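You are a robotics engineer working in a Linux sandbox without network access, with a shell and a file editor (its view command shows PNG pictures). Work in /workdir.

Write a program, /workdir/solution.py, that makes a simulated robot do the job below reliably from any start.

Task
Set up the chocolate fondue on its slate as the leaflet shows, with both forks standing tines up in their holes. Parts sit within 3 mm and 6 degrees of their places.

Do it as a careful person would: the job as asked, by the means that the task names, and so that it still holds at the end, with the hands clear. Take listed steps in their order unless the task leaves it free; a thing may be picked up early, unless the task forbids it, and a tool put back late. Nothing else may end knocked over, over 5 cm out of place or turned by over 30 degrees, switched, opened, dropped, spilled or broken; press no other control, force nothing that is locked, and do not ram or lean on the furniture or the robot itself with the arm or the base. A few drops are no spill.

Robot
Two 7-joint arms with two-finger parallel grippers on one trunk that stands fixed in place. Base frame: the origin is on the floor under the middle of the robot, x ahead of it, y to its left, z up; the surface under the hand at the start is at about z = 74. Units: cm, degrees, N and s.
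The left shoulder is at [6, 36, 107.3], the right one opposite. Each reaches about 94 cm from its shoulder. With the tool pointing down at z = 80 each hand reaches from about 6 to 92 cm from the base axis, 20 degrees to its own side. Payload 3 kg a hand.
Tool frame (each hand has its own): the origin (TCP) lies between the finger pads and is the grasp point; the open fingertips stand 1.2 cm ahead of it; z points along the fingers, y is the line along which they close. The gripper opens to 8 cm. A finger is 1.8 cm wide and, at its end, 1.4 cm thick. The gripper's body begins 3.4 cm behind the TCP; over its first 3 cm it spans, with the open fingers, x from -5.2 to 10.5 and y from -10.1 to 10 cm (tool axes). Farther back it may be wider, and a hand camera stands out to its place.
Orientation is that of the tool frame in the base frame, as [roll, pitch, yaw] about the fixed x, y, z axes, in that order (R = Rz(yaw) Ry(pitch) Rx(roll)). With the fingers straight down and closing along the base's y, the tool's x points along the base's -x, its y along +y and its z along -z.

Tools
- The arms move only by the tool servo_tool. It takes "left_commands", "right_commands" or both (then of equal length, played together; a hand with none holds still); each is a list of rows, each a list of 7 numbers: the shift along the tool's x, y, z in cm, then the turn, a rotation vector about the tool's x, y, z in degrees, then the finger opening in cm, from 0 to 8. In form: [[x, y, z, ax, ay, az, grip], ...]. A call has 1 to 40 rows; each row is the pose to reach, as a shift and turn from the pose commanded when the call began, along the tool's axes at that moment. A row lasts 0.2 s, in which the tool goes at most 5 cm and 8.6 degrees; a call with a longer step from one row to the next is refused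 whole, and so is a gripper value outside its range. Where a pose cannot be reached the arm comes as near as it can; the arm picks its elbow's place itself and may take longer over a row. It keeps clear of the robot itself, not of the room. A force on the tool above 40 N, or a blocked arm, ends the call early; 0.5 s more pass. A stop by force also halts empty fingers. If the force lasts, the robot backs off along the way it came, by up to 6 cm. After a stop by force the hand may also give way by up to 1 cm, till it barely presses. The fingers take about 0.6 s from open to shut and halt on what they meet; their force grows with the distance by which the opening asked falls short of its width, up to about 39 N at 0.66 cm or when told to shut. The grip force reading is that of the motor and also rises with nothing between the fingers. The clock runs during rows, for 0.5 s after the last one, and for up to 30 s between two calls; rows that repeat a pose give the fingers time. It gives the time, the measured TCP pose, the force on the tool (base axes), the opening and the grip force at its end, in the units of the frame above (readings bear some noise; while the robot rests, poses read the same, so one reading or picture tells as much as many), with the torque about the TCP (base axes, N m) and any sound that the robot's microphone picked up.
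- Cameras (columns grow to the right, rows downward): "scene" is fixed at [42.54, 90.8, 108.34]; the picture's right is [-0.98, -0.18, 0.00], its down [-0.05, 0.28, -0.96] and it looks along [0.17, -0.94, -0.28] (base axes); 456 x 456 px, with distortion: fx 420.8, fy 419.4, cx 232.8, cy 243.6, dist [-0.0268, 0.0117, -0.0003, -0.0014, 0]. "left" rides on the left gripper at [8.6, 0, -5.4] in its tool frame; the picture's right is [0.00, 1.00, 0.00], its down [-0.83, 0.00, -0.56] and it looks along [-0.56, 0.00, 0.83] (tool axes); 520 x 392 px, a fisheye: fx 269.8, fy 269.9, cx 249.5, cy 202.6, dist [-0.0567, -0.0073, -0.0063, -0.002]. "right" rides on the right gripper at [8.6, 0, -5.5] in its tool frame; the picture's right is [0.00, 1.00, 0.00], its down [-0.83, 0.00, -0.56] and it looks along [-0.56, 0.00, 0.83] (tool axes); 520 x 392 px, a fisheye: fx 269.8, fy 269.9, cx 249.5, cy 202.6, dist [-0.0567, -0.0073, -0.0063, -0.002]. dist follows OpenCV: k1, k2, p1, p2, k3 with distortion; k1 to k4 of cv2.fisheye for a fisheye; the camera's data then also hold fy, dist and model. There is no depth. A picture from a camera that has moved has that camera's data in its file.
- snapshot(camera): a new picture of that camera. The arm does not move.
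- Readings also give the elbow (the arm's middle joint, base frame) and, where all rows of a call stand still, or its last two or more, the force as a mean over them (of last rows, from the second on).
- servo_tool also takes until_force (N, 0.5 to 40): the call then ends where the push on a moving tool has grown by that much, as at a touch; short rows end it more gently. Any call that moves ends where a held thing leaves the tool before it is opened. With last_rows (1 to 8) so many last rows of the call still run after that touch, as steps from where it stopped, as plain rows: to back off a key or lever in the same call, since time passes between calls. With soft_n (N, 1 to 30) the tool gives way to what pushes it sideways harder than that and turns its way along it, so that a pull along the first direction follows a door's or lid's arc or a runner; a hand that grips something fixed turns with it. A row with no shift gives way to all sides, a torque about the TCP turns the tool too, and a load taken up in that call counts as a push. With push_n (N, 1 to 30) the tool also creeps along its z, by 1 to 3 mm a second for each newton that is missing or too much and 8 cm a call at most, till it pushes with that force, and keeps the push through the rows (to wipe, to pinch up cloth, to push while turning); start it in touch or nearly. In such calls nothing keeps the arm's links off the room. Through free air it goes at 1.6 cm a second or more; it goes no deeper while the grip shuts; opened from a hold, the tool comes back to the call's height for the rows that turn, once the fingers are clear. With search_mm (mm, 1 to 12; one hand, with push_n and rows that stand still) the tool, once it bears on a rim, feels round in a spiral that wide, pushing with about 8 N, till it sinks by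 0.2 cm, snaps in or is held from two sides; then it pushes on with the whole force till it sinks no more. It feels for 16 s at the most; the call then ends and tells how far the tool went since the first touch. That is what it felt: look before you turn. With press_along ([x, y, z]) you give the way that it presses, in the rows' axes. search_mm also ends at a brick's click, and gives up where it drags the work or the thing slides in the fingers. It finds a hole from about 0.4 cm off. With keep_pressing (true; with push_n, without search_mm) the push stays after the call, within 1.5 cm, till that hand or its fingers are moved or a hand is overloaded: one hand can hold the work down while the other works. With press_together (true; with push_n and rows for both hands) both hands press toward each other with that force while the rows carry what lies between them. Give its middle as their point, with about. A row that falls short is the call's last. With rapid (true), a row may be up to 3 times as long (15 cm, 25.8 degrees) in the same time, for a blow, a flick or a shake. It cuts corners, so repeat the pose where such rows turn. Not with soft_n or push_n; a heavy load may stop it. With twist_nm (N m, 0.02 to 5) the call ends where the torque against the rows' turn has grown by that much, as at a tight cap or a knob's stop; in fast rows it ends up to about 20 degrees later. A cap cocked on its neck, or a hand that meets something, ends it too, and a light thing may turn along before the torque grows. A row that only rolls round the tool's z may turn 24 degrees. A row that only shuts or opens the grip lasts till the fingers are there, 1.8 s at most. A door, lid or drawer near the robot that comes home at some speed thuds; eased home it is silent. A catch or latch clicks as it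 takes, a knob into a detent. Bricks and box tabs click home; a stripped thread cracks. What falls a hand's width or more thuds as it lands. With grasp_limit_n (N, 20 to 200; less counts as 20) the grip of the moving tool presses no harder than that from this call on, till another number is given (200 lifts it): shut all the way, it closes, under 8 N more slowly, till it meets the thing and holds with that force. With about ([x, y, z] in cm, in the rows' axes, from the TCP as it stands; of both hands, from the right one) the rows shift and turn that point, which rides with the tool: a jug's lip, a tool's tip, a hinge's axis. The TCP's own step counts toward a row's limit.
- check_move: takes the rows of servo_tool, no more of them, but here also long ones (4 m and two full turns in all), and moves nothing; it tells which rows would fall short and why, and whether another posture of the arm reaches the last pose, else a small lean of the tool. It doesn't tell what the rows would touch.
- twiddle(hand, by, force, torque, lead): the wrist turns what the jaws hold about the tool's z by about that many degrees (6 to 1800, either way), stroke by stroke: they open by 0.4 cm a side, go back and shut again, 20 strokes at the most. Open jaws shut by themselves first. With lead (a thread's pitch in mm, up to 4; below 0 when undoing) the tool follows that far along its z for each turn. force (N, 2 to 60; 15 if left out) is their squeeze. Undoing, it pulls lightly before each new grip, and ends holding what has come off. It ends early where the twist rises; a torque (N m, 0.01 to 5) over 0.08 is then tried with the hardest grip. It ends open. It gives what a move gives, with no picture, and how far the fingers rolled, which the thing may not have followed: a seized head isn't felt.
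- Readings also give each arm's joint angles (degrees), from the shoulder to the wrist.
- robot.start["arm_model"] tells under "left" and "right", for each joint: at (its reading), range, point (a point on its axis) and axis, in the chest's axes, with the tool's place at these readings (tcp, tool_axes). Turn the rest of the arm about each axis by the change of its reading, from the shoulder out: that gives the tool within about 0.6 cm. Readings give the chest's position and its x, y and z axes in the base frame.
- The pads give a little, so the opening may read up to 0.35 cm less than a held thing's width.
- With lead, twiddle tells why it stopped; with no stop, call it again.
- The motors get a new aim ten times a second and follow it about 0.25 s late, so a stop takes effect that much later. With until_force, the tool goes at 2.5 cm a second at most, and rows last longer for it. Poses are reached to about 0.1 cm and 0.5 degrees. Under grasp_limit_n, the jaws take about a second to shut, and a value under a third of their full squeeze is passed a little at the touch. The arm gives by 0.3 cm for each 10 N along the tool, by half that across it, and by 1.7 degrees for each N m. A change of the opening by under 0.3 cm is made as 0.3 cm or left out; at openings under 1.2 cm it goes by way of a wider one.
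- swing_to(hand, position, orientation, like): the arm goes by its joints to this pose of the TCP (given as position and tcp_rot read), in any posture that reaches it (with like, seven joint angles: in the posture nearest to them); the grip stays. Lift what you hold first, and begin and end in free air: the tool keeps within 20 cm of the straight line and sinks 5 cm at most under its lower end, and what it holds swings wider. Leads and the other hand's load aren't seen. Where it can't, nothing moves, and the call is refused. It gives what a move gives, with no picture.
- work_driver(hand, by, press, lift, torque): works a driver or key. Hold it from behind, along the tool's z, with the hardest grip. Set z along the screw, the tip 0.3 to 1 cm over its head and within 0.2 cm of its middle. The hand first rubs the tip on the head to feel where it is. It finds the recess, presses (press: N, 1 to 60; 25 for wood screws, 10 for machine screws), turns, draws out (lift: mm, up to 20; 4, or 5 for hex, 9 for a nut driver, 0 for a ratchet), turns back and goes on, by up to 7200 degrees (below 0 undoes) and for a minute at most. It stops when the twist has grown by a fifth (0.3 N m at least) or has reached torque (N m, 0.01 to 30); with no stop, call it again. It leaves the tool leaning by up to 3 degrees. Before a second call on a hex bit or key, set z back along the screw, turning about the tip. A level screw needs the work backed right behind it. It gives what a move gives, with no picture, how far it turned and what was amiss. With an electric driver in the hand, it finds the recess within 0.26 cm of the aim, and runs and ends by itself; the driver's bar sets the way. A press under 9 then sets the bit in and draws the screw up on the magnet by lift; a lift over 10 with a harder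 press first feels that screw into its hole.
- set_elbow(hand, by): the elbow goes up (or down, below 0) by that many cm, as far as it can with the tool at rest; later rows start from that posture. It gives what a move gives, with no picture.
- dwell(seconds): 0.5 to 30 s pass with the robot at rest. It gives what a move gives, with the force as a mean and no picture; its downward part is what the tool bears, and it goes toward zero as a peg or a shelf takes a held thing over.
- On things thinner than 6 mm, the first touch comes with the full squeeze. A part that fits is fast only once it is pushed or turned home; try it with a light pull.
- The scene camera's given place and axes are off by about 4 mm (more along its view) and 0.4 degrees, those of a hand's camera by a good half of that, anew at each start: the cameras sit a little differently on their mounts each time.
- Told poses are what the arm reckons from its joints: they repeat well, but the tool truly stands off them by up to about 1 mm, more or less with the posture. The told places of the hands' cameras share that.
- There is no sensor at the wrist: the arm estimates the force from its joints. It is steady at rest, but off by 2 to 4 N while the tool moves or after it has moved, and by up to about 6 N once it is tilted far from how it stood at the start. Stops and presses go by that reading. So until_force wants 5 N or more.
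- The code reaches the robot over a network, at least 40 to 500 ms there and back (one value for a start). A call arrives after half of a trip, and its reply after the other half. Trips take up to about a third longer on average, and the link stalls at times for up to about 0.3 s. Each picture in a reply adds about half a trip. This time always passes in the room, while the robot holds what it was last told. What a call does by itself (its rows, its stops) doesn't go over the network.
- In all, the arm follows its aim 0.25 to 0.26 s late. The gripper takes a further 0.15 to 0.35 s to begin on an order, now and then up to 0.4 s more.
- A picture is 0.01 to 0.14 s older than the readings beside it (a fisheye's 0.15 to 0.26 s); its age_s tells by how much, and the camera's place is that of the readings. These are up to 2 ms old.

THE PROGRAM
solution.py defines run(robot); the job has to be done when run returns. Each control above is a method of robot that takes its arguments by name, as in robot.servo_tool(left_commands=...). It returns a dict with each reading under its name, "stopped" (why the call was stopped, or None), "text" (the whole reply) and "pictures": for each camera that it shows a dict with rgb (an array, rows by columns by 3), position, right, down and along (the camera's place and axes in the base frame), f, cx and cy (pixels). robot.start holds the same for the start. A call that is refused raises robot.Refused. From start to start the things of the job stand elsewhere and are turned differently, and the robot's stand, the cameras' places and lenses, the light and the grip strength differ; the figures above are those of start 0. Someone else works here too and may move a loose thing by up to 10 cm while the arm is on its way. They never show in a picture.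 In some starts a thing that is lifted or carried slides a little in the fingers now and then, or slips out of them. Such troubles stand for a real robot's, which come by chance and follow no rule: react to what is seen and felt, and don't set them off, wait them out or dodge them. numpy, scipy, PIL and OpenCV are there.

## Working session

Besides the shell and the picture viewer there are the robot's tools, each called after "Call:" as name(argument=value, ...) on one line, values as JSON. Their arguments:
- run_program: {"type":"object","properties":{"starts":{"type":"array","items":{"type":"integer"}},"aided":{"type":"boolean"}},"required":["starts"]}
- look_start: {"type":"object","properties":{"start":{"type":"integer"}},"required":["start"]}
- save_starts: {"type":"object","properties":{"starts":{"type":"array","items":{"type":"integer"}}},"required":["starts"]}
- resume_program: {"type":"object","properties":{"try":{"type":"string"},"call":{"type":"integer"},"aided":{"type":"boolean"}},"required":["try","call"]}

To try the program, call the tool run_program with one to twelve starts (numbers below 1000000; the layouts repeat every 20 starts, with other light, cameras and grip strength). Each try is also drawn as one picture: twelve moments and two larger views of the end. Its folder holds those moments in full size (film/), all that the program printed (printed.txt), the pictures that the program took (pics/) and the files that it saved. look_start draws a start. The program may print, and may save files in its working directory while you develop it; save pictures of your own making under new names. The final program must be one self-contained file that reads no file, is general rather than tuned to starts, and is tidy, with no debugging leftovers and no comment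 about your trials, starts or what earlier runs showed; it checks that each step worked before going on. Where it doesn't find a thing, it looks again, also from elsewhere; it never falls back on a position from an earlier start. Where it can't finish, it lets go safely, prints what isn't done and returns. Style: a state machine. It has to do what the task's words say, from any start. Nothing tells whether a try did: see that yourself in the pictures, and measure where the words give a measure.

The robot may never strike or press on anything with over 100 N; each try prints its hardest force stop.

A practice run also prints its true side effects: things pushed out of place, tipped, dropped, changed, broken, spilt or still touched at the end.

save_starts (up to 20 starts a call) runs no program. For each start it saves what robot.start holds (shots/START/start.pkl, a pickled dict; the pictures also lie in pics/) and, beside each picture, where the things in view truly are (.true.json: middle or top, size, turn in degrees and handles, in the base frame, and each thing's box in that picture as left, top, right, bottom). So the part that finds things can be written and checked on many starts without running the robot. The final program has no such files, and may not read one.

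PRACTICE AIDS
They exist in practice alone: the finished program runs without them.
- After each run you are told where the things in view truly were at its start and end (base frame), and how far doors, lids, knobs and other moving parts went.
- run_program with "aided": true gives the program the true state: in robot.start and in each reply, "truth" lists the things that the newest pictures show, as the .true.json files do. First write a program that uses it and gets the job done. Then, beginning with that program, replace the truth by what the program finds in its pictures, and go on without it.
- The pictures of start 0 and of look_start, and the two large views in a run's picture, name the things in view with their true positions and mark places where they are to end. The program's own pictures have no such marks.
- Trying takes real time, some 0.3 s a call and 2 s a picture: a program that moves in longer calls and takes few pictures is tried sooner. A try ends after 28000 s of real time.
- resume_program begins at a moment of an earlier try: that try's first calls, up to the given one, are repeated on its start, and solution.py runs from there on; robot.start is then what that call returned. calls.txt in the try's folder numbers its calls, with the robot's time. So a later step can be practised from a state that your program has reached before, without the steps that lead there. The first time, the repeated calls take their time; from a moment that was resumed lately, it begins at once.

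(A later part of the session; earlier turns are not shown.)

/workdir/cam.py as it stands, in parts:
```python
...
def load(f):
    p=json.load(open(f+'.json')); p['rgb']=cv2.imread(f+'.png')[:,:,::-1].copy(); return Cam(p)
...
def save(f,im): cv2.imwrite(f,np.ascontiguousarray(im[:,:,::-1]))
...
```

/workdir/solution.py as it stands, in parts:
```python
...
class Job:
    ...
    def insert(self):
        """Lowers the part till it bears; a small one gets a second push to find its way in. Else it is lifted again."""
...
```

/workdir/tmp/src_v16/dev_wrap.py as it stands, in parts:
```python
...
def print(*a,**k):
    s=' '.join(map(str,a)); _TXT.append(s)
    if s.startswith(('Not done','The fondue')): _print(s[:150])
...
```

View /workdir/runs/025_start1029/film.png

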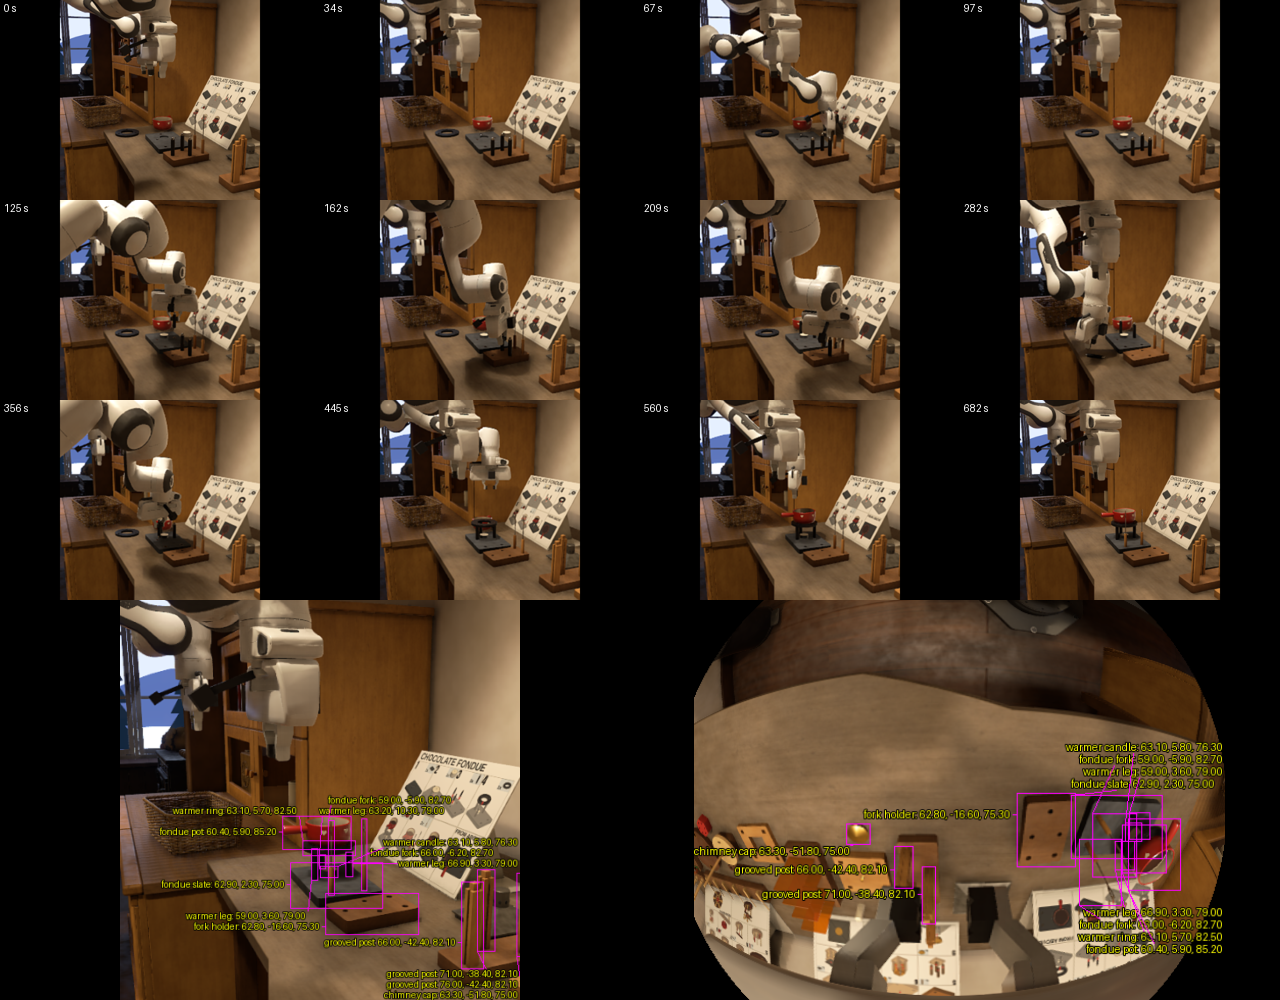

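```bash
cd /workdir && cat > tmp/sheet2.py <<'E'
import sys,glob
from PIL import Image, ImageDraw
def sheet(items,out,cols=5,W=312,H=235):
    rows=(len(items)+cols-1)//cols
    im=Image.new('RGB',(cols*W,rows*H))
    for i,(s,n) in enumerate(items):
        f=glob.glob(f'runs/02[45]_start{s}/pics/{n:03d}_*.png')[0]
        p=Image.open(f).convert('RGB').resize((W,H),Image.LANCZOS).point(lambda v:int(255*(v/255)**0.7))
        ImageDraw.Draw(p).text((4,4),f'{s} {f.split("/")[-1][:-4]}',fill=(255,255,0))
        im.paste(p,((i%cols)*W,(i//cols)*H))
    im.save(out)
if __name__=='__main__':
    items=[]
    for a in sys.argv[2:]:
        s,ns=a.split(':');items+=[(s,int(n)) for n in ns.split(',')]
    sheet(items,sys.argv[1])
E
python3 tmp/sheet2.py tmp/s1029.png 1029:128,135,138,144,147,156,160,170,172,199,241,244,246,253,255,262,271,277,287,290
python3 - <<'E'
import glob,os,json,numpy as np
for s in (1012,1014,1016,1018,1019,1021,1022,1023,1028,1032,1033,1034,1035):
    print('==',s)
    for f in sorted(glob.glob(f'/workdir/runs/02[45]_start{s}/pics/*.json'))[11:-3]:
        j=json.load(open(f))
        b=os.path.basename(f)
        print(b[:3]+b[4],'%d,%d,%.0f'%(round(j['position'][0]),round(j['position'][1]),j['position'][2]),end='|')
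    print()
E
```

```text
== 1012
028l 54,8,101|031l 55,8,84|033l 55,8,82|042l 55,8,84|045l 70,19,86|047l 70,19,84|053l 70,19,87|056l 46,-8,101|059l 47,-8,91|061l 47,-8,87|068l 47,-8,89|072l 67,15,89|074l 67,15,87|080l 67,15,88|085l 67,15,87|094l 67,15,90|096l 56,0,100|099l 56,0,90|101l 56,0,85|106l 56,-1,88|110l 73,17,88|112l 73,17,86|122l 73,16,89|125l 52,-19,100|127l 52,-19,90|129l 52,-19,85|135l 52,-19,88|139l 67,23,88|141l 67,23,86|150l 67,23,89|152l 70,20,94|155l 49,33,103|157l 49,33,85|159l 49,33,82|164l 49,33,85|166l 71,20,93|168l 71,20,92|175l 71,20,94|177l 69,8,97|180l 62,36,102|182l 62,36,88|184l 62,36,84|192l 62,36,87|194l 69,8,96|196l 69,8,94|207l 74,23,100|210l 65,18,100|212l 67,9,101|215l 68,-1,99|217l 68,-1,95|222l 68,-1,97|225l 56,12,98|228l 56,12,96|232l 56,12,96|242l 56,12,98|244l 67,-6,98|246l 67,-6,94|250l 67,-6,96|254l 56,19,96|256l 56,19,95|261l 56,19,97|
== 1014
028r 43,-27,103|031r 43,-27,87|033r 43,-27,84|037r 43,-27,86|040r 63,-12,88|042r 63,-12,86|048r 63,-12,89|051r 53,-26,101|054r 53,-26,91|056r 53,-26,86|060r 53,-26,89|064r 57,-15,89|066r 57,-15,87|077r 57,-15,90|080r 62,-33,100|082r 62,-33,90|085r 62,-33,85|093r 62,-33,88|097r 66,-15,88|099r 66,-15,86|106r 66,-15,89|108r 59,-15,100|111r 59,-15,90|113r 59,-15,85|116r 59,-15,88|119r 65,-11,88|121r 65,-11,86|127r 65,-11,89|130l 58,-3,94|133l 42,14,103|135l 42,14,85|138l 42,14,82|145l 42,14,85|149l 58,-3,93|151l 58,-3,92|159l 58,-3,94|161l 70,3,97|163l 64,15,102|166l 64,16,88|168l 64,16,84|172l 64,16,87|175l 70,3,96|177l 70,3,94|186l 64,5,100|188l 56,0,100|190l 57,-10,100|195r 73,-27,99|197r 73,-27,95|201r 73,-28,97|205r 46,-3,98|207r 46,-3,96|216r 46,-3,97|221r 46,-3,96|227r 46,-3,98|230r 74,-33,99|232r 75,-33,95|236r 74,-33,97|238r 48,4,98|240r 48,4,96|250r 48,4,98|
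== 1016
027l 49,13,103|030l 49,13,86|034l 52,18,101|036l 43,13,100|039l 45,4,100|042l 54,15,103|045l 54,15,86|047l 54,15,83|056l 54,15,85|058l 66,9,87|061l 65,9,85|072l 66,9,88|076r 49,-24,102|079r 49,-24,92|081r 49,-24,88|089r 49,-24,90|093r 82,-2,90|095r 82,-2,88|102r 82,-2,91|106l 53,-13,100|110l 53,-13,90|112l 53,-13,85|120l 53,-13,88|124l 66,16,88|126l 66,17,86|131l 66,17,89|137r 58,-31,100|139r 58,-31,90|142r 58,-31,85|147r 58,-31,88|151r 63,-6,88|153r 63,-7,86|163r 63,-7,88|166l 65,11,94|168l 50,32,103|171l 50,32,85|173l 50,32,82|180l 50,32,85|184l 65,10,93|186l 65,11,92|196l 65,11,94|198l 73,14,97|200l 63,27,88|203l 63,28,84|209l 63,28,87|211l 73,14,96|214l 73,14,94|221l 68,14,100|223l 60,10,100|226l 61,0,100|229r 68,-24,99|231r 68,-24,95|235r 68,-24,97|240r 75,-16,98|242r 75,-16,96|250r 75,-16,98|252r 70,-29,99|255r 70,-29,95|262r 70,-29,97|265r 68,-17,98|267r 68,-17,96|277r 68,-16,98|
== 1018
029l 42,5,103|032l 42,5,86|034l 42,5,83|039l 42,5,85|042l 59,0,87|045l 59,0,85|055l 59,0,88|059r 46,-21,103|062r 46,-21,92|064r 46,-21,88|069r 46,-21,90|073r 58,-9,90|075r 58,-9,88|084r 58,-9,91|087r 55,-14,100|089r 55,-14,90|092r 55,-14,85|100r 55,-14,88|104r 64,-18,88|106r 64,-18,86|116r 64,-18,89|119r 49,-29,101|122r 49,-29,91|124r 49,-29,86|130r 49,-29,89|133r 65,-17,89|136r 65,-16,87|143r 65,-17,90|146r 56,-13,96|148r 45,8,102|151r 45,8,83|153r 45,8,81|159r 45,8,83|162r 56,-13,92|164r 56,-13,90|170r 56,-13,93|174l 54,-2,97|176l 79,23,101|179l 79,23,88|181l 79,23,84|188l 79,23,87|191l 54,-2,96|193l 54,-2,94|195l 54,-2,94|206l 61,4,100|208l 52,-1,100|210l 54,-11,100|214r 62,-32,99|217r 62,-32,95|221r 62,-32,97|225r 63,-2,98|227r 63,-2,96|236r 63,-2,98|239r 60,-38,99|241r 60,-38,95|244r 60,-38,97|247r 68,-7,98|249r 68,-7,96|259r 68,-7,98|
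== 1019
027l 55,4,102|030l 55,4,84|032l 55,4,82|041l 55,4,84|043l 60,20,86|046l 60,20,84|052l 60,20,87|055l 59,-12,102|058l 59,-11,91|060l 59,-11,87|068l 59,-11,89|072l 64,18,89|074l 64,18,87|081l 64,18,90|084l 65,-1,99|086l 65,-1,89|089l 65,-1,84|097l 65,-1,87|100l 66,29,86|103l 66,29,85|112l 66,28,87|116r 67,-20,100|118r 67,-19,90|121r 67,-20,85|125r 67,-20,88|127r 58,4,88|130r 58,4,86|140r 58,4,89|144l 69,23,94|146l 53,39,103|149l 53,39,84|151l 53,39,82|158l 53,39,85|161l 69,23,93|163l 69,23,92|173l 69,23,94|175l 61,22,97|178l 75,42,101|180l 74,42,88|184l 57,16,97|186l 76,42,101|188l 61,23,97|190l 65,42,101|193l 65,42,88|195l 65,42,84|199l 65,42,87|201l 61,22,95|204l 61,22,94|211l 63,24,100|214l 55,19,100|216l 56,10,100|220r 79,-20,99|223r 79,-20,95|226r 79,-20,97|229r 70,-6,98|231r 70,-6,96|241r 70,-6,98|243r 79,-15,98|245r 79,-15,93|249r 79,-15,96|253r 63,-7,96|255r 63,-7,95|261r 63,-7,97|
== 1021
028r 75,-8,98|031r 75,-8,81|033r 75,-8,78|038r 75,-8,81|041r 66,-10,82|043r 66,-10,81|049r 66,-10,84|052r 53,-12,101|055r 53,-12,91|057r 53,-12,86|061r 53,-12,89|065r 55,-10,89|067r 56,-10,87|073r 56,-10,90|077l 64,-7,100|081l 64,-7,90|083l 64,-7,85|091l 64,-7,88|094l 61,3,88|096l 61,3,86|106l 61,3,89|109l 57,-15,99|111l 57,-15,89|114l 57,-15,84|118l 57,-15,87|122l 65,14,86|124l 65,14,85|134l 65,14,85|138l 65,14,85|148l 65,14,87|151l 57,5,94|153l 53,30,102|156l 53,29,84|158l 53,29,82|164l 53,29,85|167l 58,5,93|169l 58,5,92|179l 58,5,94|181l 55,-4,97|183l 67,28,101|186l 67,28,88|189l 54,0,97|191l 64,36,101|194l 65,36,88|196l 65,36,84|203l 65,36,87|206l 54,0,95|208l 54,0,94|219l 61,10,100|221l 53,5,100|223l 55,-4,100|229r 67,-26,99|231r 67,-26,95|234r 67,-26,97|237r 44,4,98|239r 44,4,96|247r 44,4,98|249r 65,-31,99|251r 65,-31,95|254r 65,-31,97|257r 47,10,98|259r 47,10,96|268r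 47,10,98|
== 1022
026l 47,-1,102|029l 46,-1,84|031l 46,-1,82|040l 46,-1,84|042l 59,11,86|045l 59,11,84|051l 59,11,87|055r 49,-16,101|058r 50,-16,91|060r 50,-17,86|067r 50,-16,89|071r 64,-4,89|073r 64,-5,87|085r 64,-4,90|088r 59,-10,100|090r 59,-10,90|093r 60,-10,85|098r 59,-10,88|102r 55,5,88|104r 55,5,86|115r 55,5,88|118r 54,-25,101|120r 54,-25,91|122r 54,-25,86|127r 54,-25,89|132r 56,-6,89|134r 56,-6,87|144r 56,-6,90|149l 57,10,94|151l 48,33,103|154l 48,33,84|156l 48,33,82|163l 48,33,85|166l 57,10,93|168l 58,10,91|174l 58,10,94|177l 57,-2,97|179l 65,27,101|181l 65,27,88|184l 65,28,84|192l 65,27,87|195l 57,-2,96|197l 57,-2,94|206l 62,15,100|208l 53,10,100|210l 55,0,100|214r 67,-27,99|216r 67,-27,95|220r 67,-27,97|223r 72,-15,98|226r 72,-15,96|236r 72,-15,98|238r 65,-33,99|240r 65,-33,95|245r 65,-33,97|248r 65,-16,98|250r 65,-16,96|260r 65,-16,98|
== 1023
028l 61,4,100|031l 61,4,83|033l 61,4,80|038l 61,4,83|041l 68,4,85|043l 68,4,83|053l 68,4,86|057r 55,-29,101|060r 55,-29,91|062r 55,-29,86|071r 55,-29,89|075r 66,-11,89|077r 66,-12,87|087r 66,-11,90|089r 66,-35,99|092r 66,-35,89|094r 66,-35,84|097r 66,-35,87|101r 72,-10,87|103r 72,-10,85|109r 72,-10,88|111r 58,-17,100|114r 58,-17,90|116r 58,-17,85|120r 58,-17,88|124r 66,-1,88|126r 66,-1,86|133r 66,-1,89|135r 67,-7,93|138r 52,14,101|140r 52,14,83|143r 52,14,81|150r 52,14,83|153r 67,-7,92|155r 67,-7,90|165r 68,-7,93|168l 82,5,97|171l 70,21,101|173l 70,22,88|175l 70,22,84|183l 70,22,87|185l 82,5,96|187l 82,5,94|197l 73,8,100|200l 64,3,100|202l 66,-6,100|205r 75,-26,99|208r 75,-26,95|212r 75,-26,97|215r 55,3,98|217r 55,3,96|227r 56,3,98|229r 78,-31,99|232r 78,-31,95|236r 78,-31,97|238r 58,9,98|240r 58,9,96|248r 58,9,97|252r 58,10,96|261r 58,9,98|
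== 1028
026l 73,20,100|029l 74,20,83|033l 80,32,100|035l 71,27,100|038l 73,17,100|041l 76,24,99|044l 76,24,82|046l 76,24,79|051l 76,24,82|054l 72,14,84|056l 72,14,82|067l 72,14,85|070l 47,-7,100|072l 47,-7,90|075l 47,-7,85|078l 47,-7,88|082l 69,8,88|084l 69,8,86|090l 69,8,89|093l 57,-3,99|095l 57,-4,89|098l 57,-4,84|101l 57,-4,87|105l 74,14,86|107l 74,14,85|114l 74,14,87|116l 51,-12,99|119l 51,-12,89|121l 51,-12,84|125l 51,-12,87|129l 70,18,86|131l 70,18,85|137l 70,18,87|139l 73,14,94|141l 42,8,103|144l 43,9,84|146l 43,9,82|149l 43,9,85|151l 73,14,93|154l 73,14,92|159l 73,14,94|161l 70,13,97|164l 61,23,101|166l 61,23,88|168l 61,23,84|173l 61,23,87|175l 70,13,96|177l 70,13,94|184l 74,17,100|186l 66,12,100|188l 68,2,100|192r 62,-22,99|194r 62,-22,95|199r 62,-22,97|203r 60,-4,98|205r 60,-4,96|215r 60,-4,98|218r 60,-28,99|220r 60,-27,95|227r 60,-28,97|230r 57,2,98|233r 57,2,96|242r 57,2,98|
== 1032
029l 54,8,102|032l 55,8,84|034l 55,8,82|041l 55,8,84|043l 70,19,86|046l 70,19,84|053l 70,19,87|056l 47,-8,101|059l 47,-8,91|061l 47,-8,86|065l 47,-8,89|069l 67,15,89|071l 67,15,87|082l 67,15,90|085l 56,0,100|087l 56,0,90|090l 56,0,85|093l 56,0,88|097l 73,17,88|099l 73,17,86|110l 72,17,89|112l 52,-19,100|115l 52,-19,90|117l 52,-19,85|124l 52,-19,88|128l 69,25,88|130l 69,25,86|140l 69,25,89|142l 70,20,94|145l 49,33,103|147l 49,33,84|151l 70,20,94|153l 49,24,103|155l 49,24,84|158l 49,24,82|163l 49,24,85|166l 70,20,93|168l 70,20,92|178l 70,20,94|180l 69,8,97|182l 61,36,101|185l 61,36,88|187l 62,36,84|194l 62,37,87|197l 69,8,95|199l 69,8,94|209l 73,23,100|211l 65,19,100|213l 67,9,100|215l 68,-1,99|218l 68,-1,95|224l 68,-1,97|227l 56,12,98|229l 56,12,96|239l 56,12,98|241l 67,-5,98|244l 67,-5,93|251l 67,-5,96|255l 56,19,96|258l 56,19,95|266l 56,19,97|
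== 1033
029r 36,5,102|032r 36,5,86|034r 36,5,83|042r 36,5,85|044r 51,9,87|047r 51,9,85|058r 51,9,88|061r 51,-6,102|064r 51,-6,91|066r 51,-6,86|071r 51,-6,89|075r 58,8,89|077r 58,8,87|083r 58,8,90|087l 59,2,100|090l 60,2,90|092l 60,2,85|098l 60,2,88|100l 62,18,88|103l 62,18,86|109l 62,18,89|112l 57,-16,99|115l 57,-16,89|117l 57,-16,84|121l 57,-16,87|125l 66,14,86|127l 66,14,85|138l 66,14,87|141l 60,22,94|143l 46,41,102|146l 47,41,84|148l 47,41,82|155l 47,41,85|158l 60,22,93|160l 59,22,92|165l 60,22,94|168l 64,21,97|170l 61,34,101|172l 61,34,88|176l 65,19,97|178l 60,32,101|181l 60,32,88|183l 60,32,84|190l 60,32,87|193l 65,19,95|195l 65,19,94|203l 55,23,100|206l 46,18,100|208l 48,9,100|210l 72,3,99|212l 72,3,95|218l 72,3,97|221l 62,15,98|223l 62,15,96|233l 62,15,97|237l 62,15,96|239l 62,15,96|241l 62,15,96|250l 62,15,98|254r 69,-19,99|256r 69,-20,95|261r 69,-19,97|264r 59,9,98|266r 59,9,96|273r 59,9,98|
== 1034
028r 42,-27,103|031r 43,-27,87|033r 43,-27,84|037r 43,-27,86|040r 63,-12,88|042r 63,-12,86|048r 63,-12,89|051r 53,-26,101|054r 53,-26,91|056r 53,-26,86|062r 53,-26,89|066r 57,-15,89|068r 57,-15,87|079r 57,-15,90|082r 62,-33,100|084r 62,-33,90|087r 62,-33,85|095r 62,-33,88|099r 66,-15,88|101r 66,-15,86|111r 66,-15,89|114r 58,-15,100|116r 58,-15,90|119r 59,-15,85|126r 58,-15,88|129r 65,-11,88|131r 65,-11,86|141r 65,-11,89|145l 58,-3,94|147l 42,15,103|150l 42,14,84|152l 42,14,82|155l 42,14,85|158l 58,-3,93|160l 58,-3,92|170l 58,-3,94|172l 69,4,97|174l 64,16,101|177l 64,16,88|179l 64,16,84|183l 64,16,87|186l 69,4,96|188l 69,4,94|195l 64,5,100|198l 56,0,100|200l 57,-10,100|203r 73,-28,99|206r 73,-28,95|213r 73,-28,97|216r 46,-3,98|219r 46,-3,96|228r 46,-3,97|233r 46,-3,96|242r 46,-3,97|246r 46,-3,96|256r 46,-3,98|258r 74,-33,99|260r 74,-33,95|265r 74,-33,97|267r 48,4,98|269r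 48,4,96|279r 48,4,98|
== 1035
028r 81,-20,103|031r 82,-20,86|033r 82,-20,84|038r 82,-20,86|041r 64,-5,88|043r 64,-5,86|054r 64,-5,89|057r 48,-25,103|060r 49,-25,92|062r 49,-25,88|071r 49,-25,90|075r 66,-7,90|077r 66,-7,88|083r 66,-7,91|086r 57,-33,100|088r 57,-33,90|091r 57,-33,85|099r 57,-33,88|103r 65,-4,88|105r 65,-4,86|111r 65,-4,89|113r 53,-15,100|116r 53,-15,90|118r 53,-15,85|121r 53,-15,88|124r 63,-11,88|126r 63,-11,86|136r 64,-11,87|140r 63,-11,86|150r 64,-11,89|153r 70,-8,93|155r 61,3,102|158r 61,4,83|160r 61,4,81|164r 61,4,83|167r 70,-8,92|169r 70,-8,90|177r 70,-8,93|182l 74,8,97|184l 62,22,102|187l 62,22,88|189l 62,22,84|195l 62,22,87|198l 74,8,96|200l 74,8,94|209l 65,11,100|212l 56,6,100|214l 58,-3,100|217r 68,-27,99|220r 68,-27,95|226r 68,-27,97|229r 71,-20,98|231r 71,-20,96|241r 71,-20,98|243r 69,-32,99|245r 69,-32,95|253r 69,-32,97|256r 64,-20,98|258r 64,-20,96|264r 64,-20,98|
```

View /workdir/tmp/s1029.png

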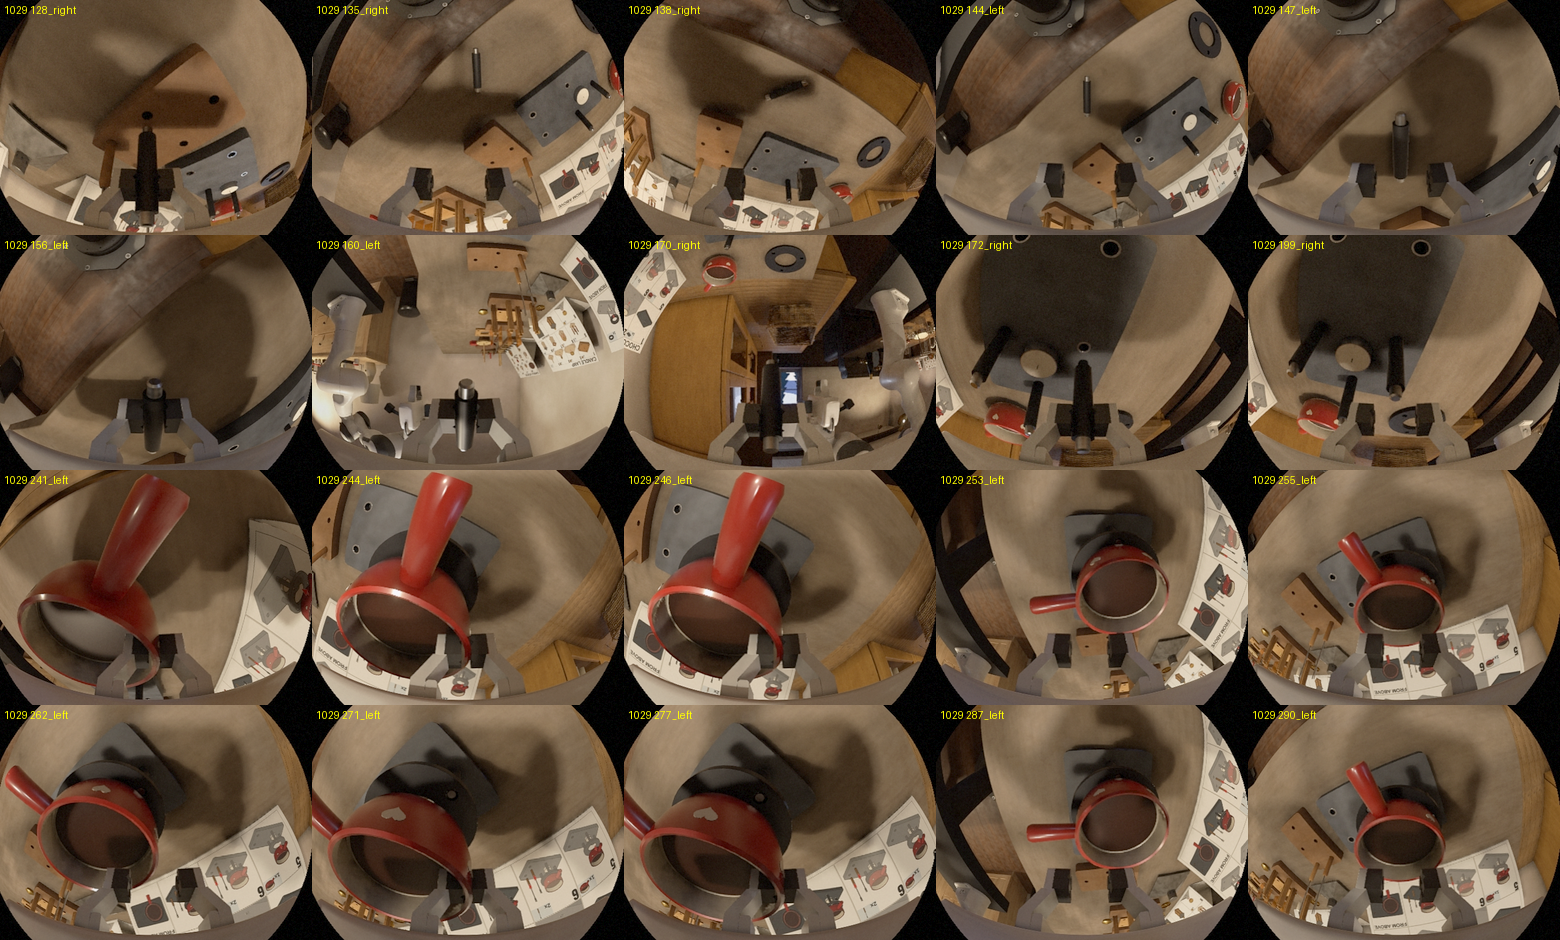

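```bash
cd /workdir && python3 tmp/sheet2.py tmp/smoved.png 1016:27,30,34,42,45 1028:26,29,33,41,44 1019:178,180,186,190,193 1021:183,186,189,191,194 1032:145,147,151,153,155 1033:170,172,176,178,181
```

```text
(no output)
```

View /workdir/tmp/smoved.png

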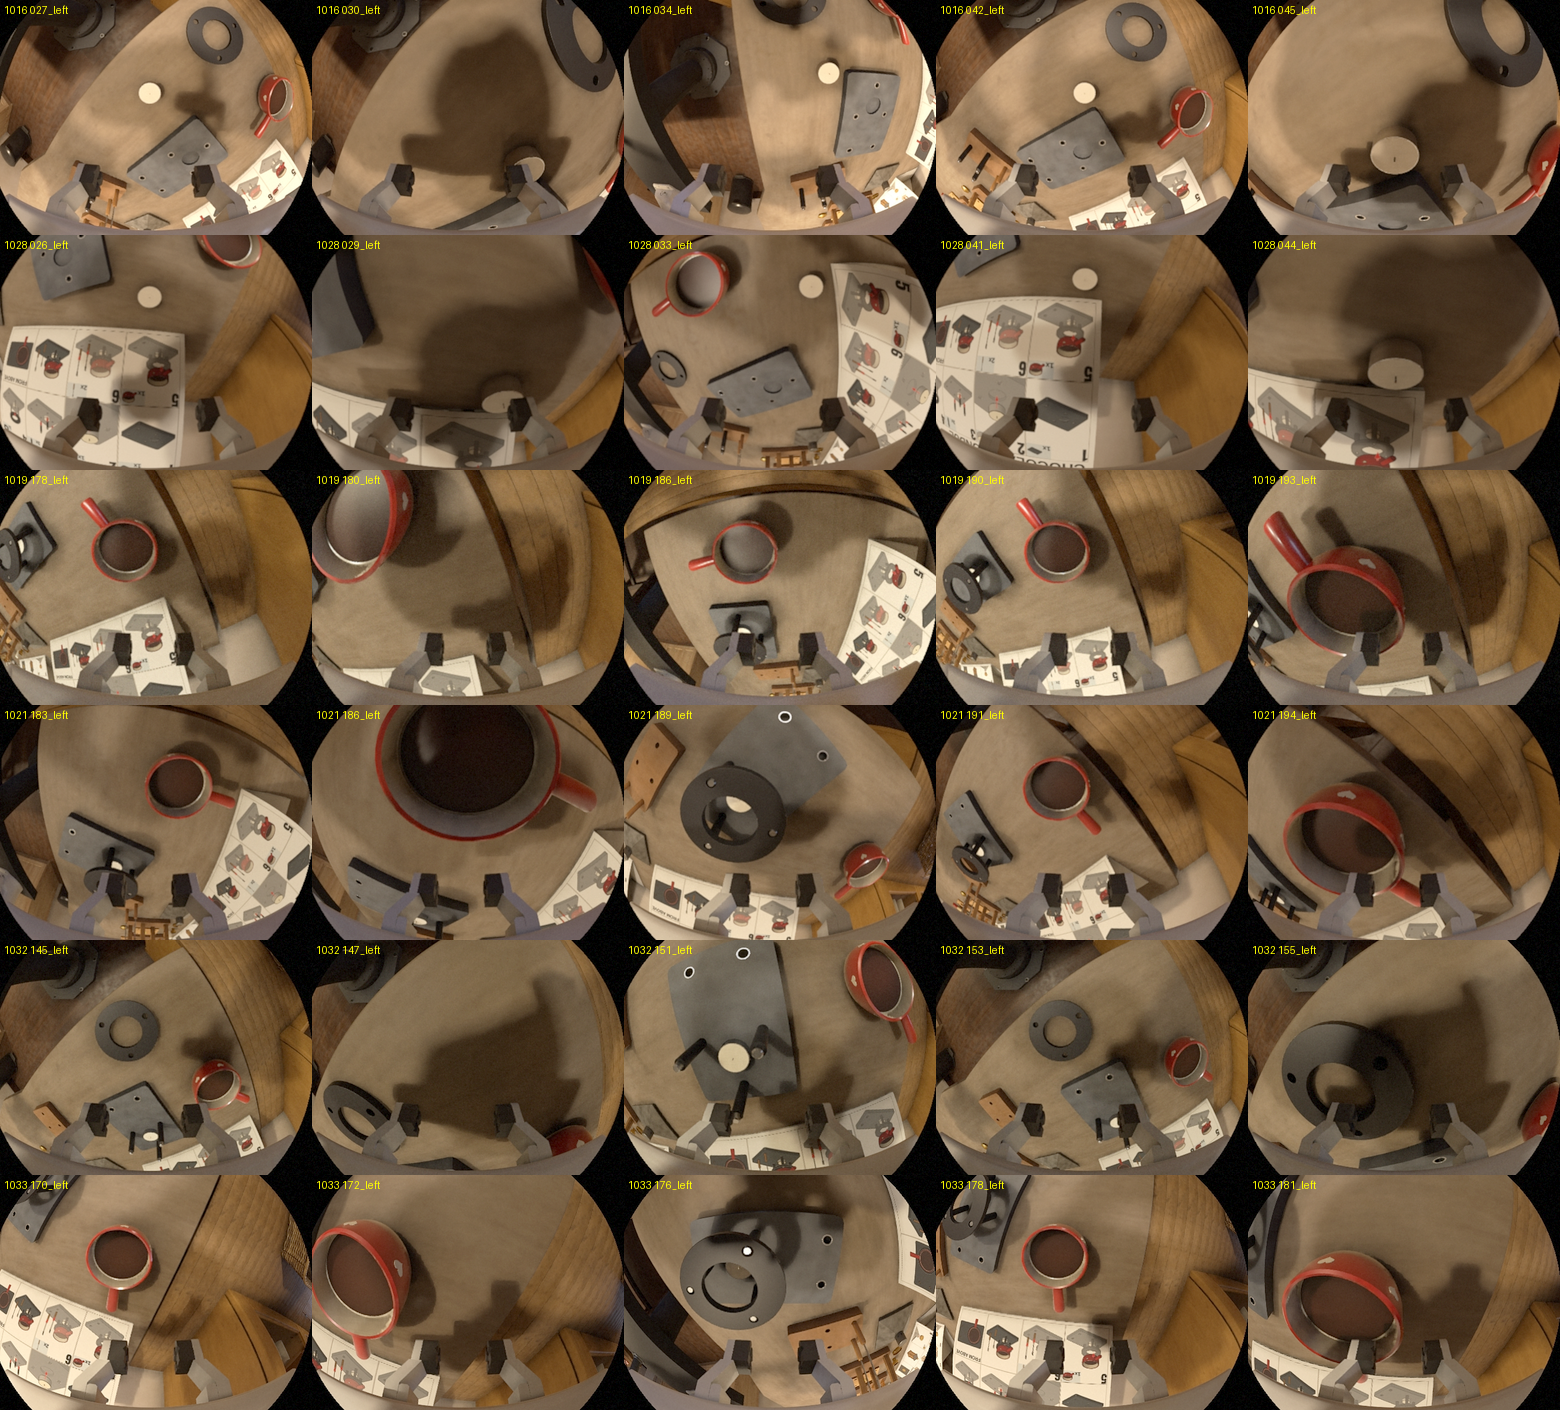

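View /workdir/runs/025_start1033/film.png

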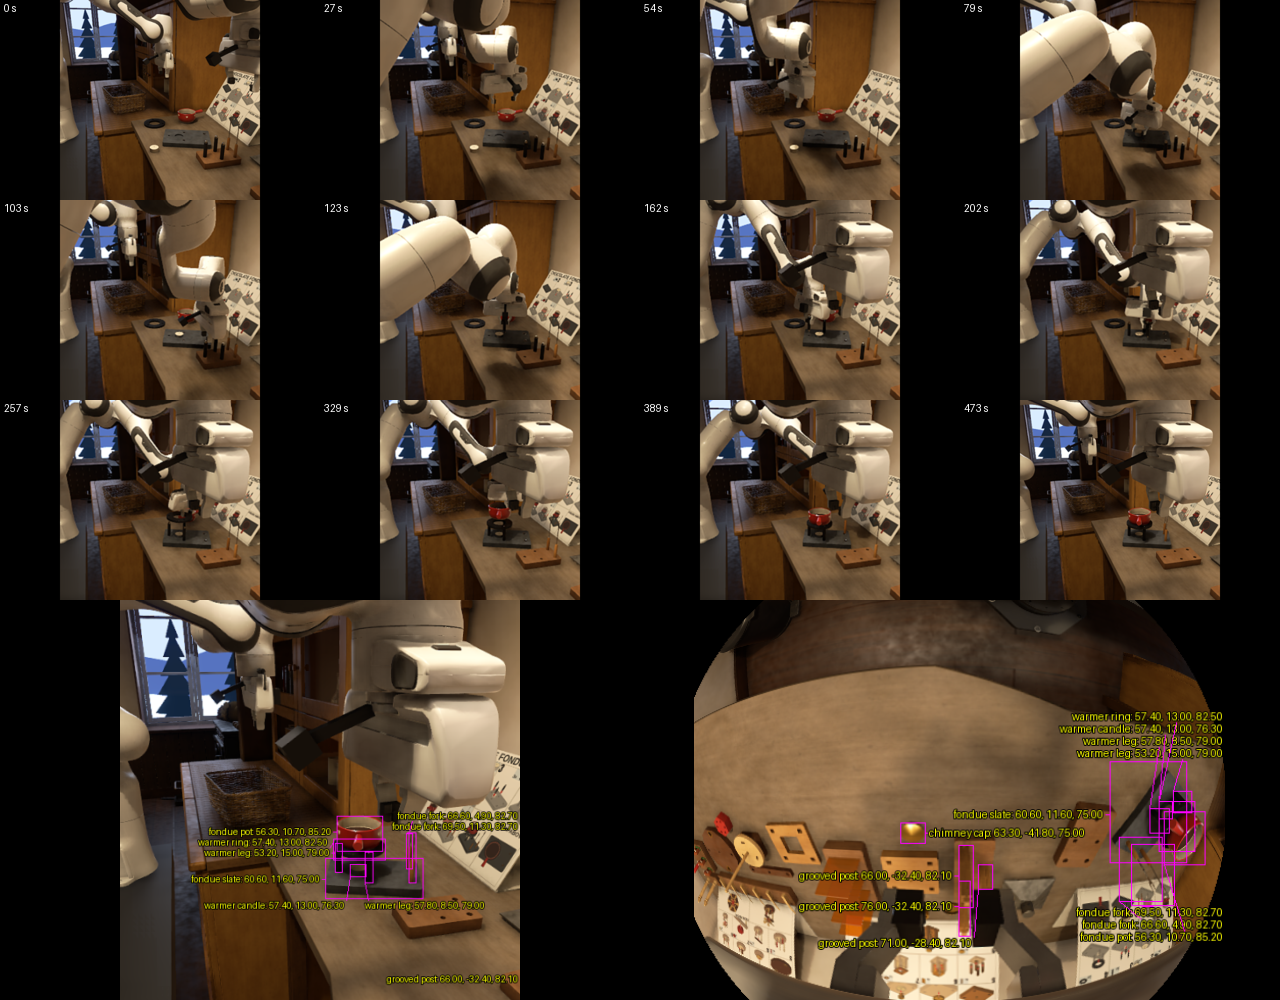

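```bash
cd /workdir && python3 - <<'E'
import sys; sys.path.insert(0,'tmp')
from sheet2 import sheet
sheet([(1014,161),(1016,198),(1022,177)],'tmp/sleg3.png',cols=3,W=520,H=392)
E
cmp solution.py runs/025_start1035/solution.py && cmp solution.py runs/024_start1012/solution.py && echo same; python3 -m py_compile solution.py && echo compiles; grep -nE "truth|open\(|pickle|json|imwrite|\.save\(" solution.py; grep -n "print(" solution.py
```

```text
same
compiles
1479:        print(f"Not done: {names} ({self.trouble})." if names else "The fondue is set up.")
```

View /workdir/tmp/sleg3.png

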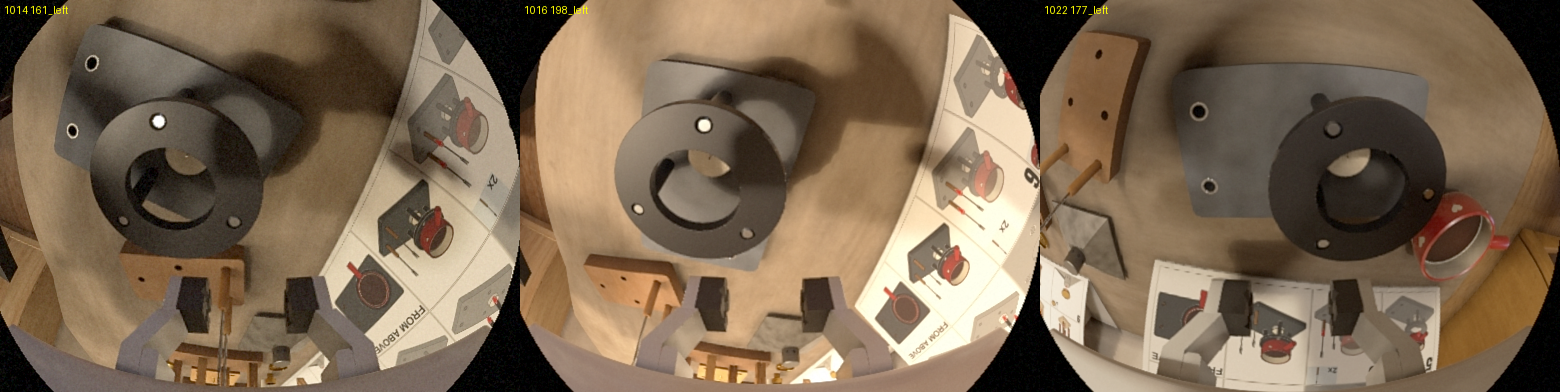

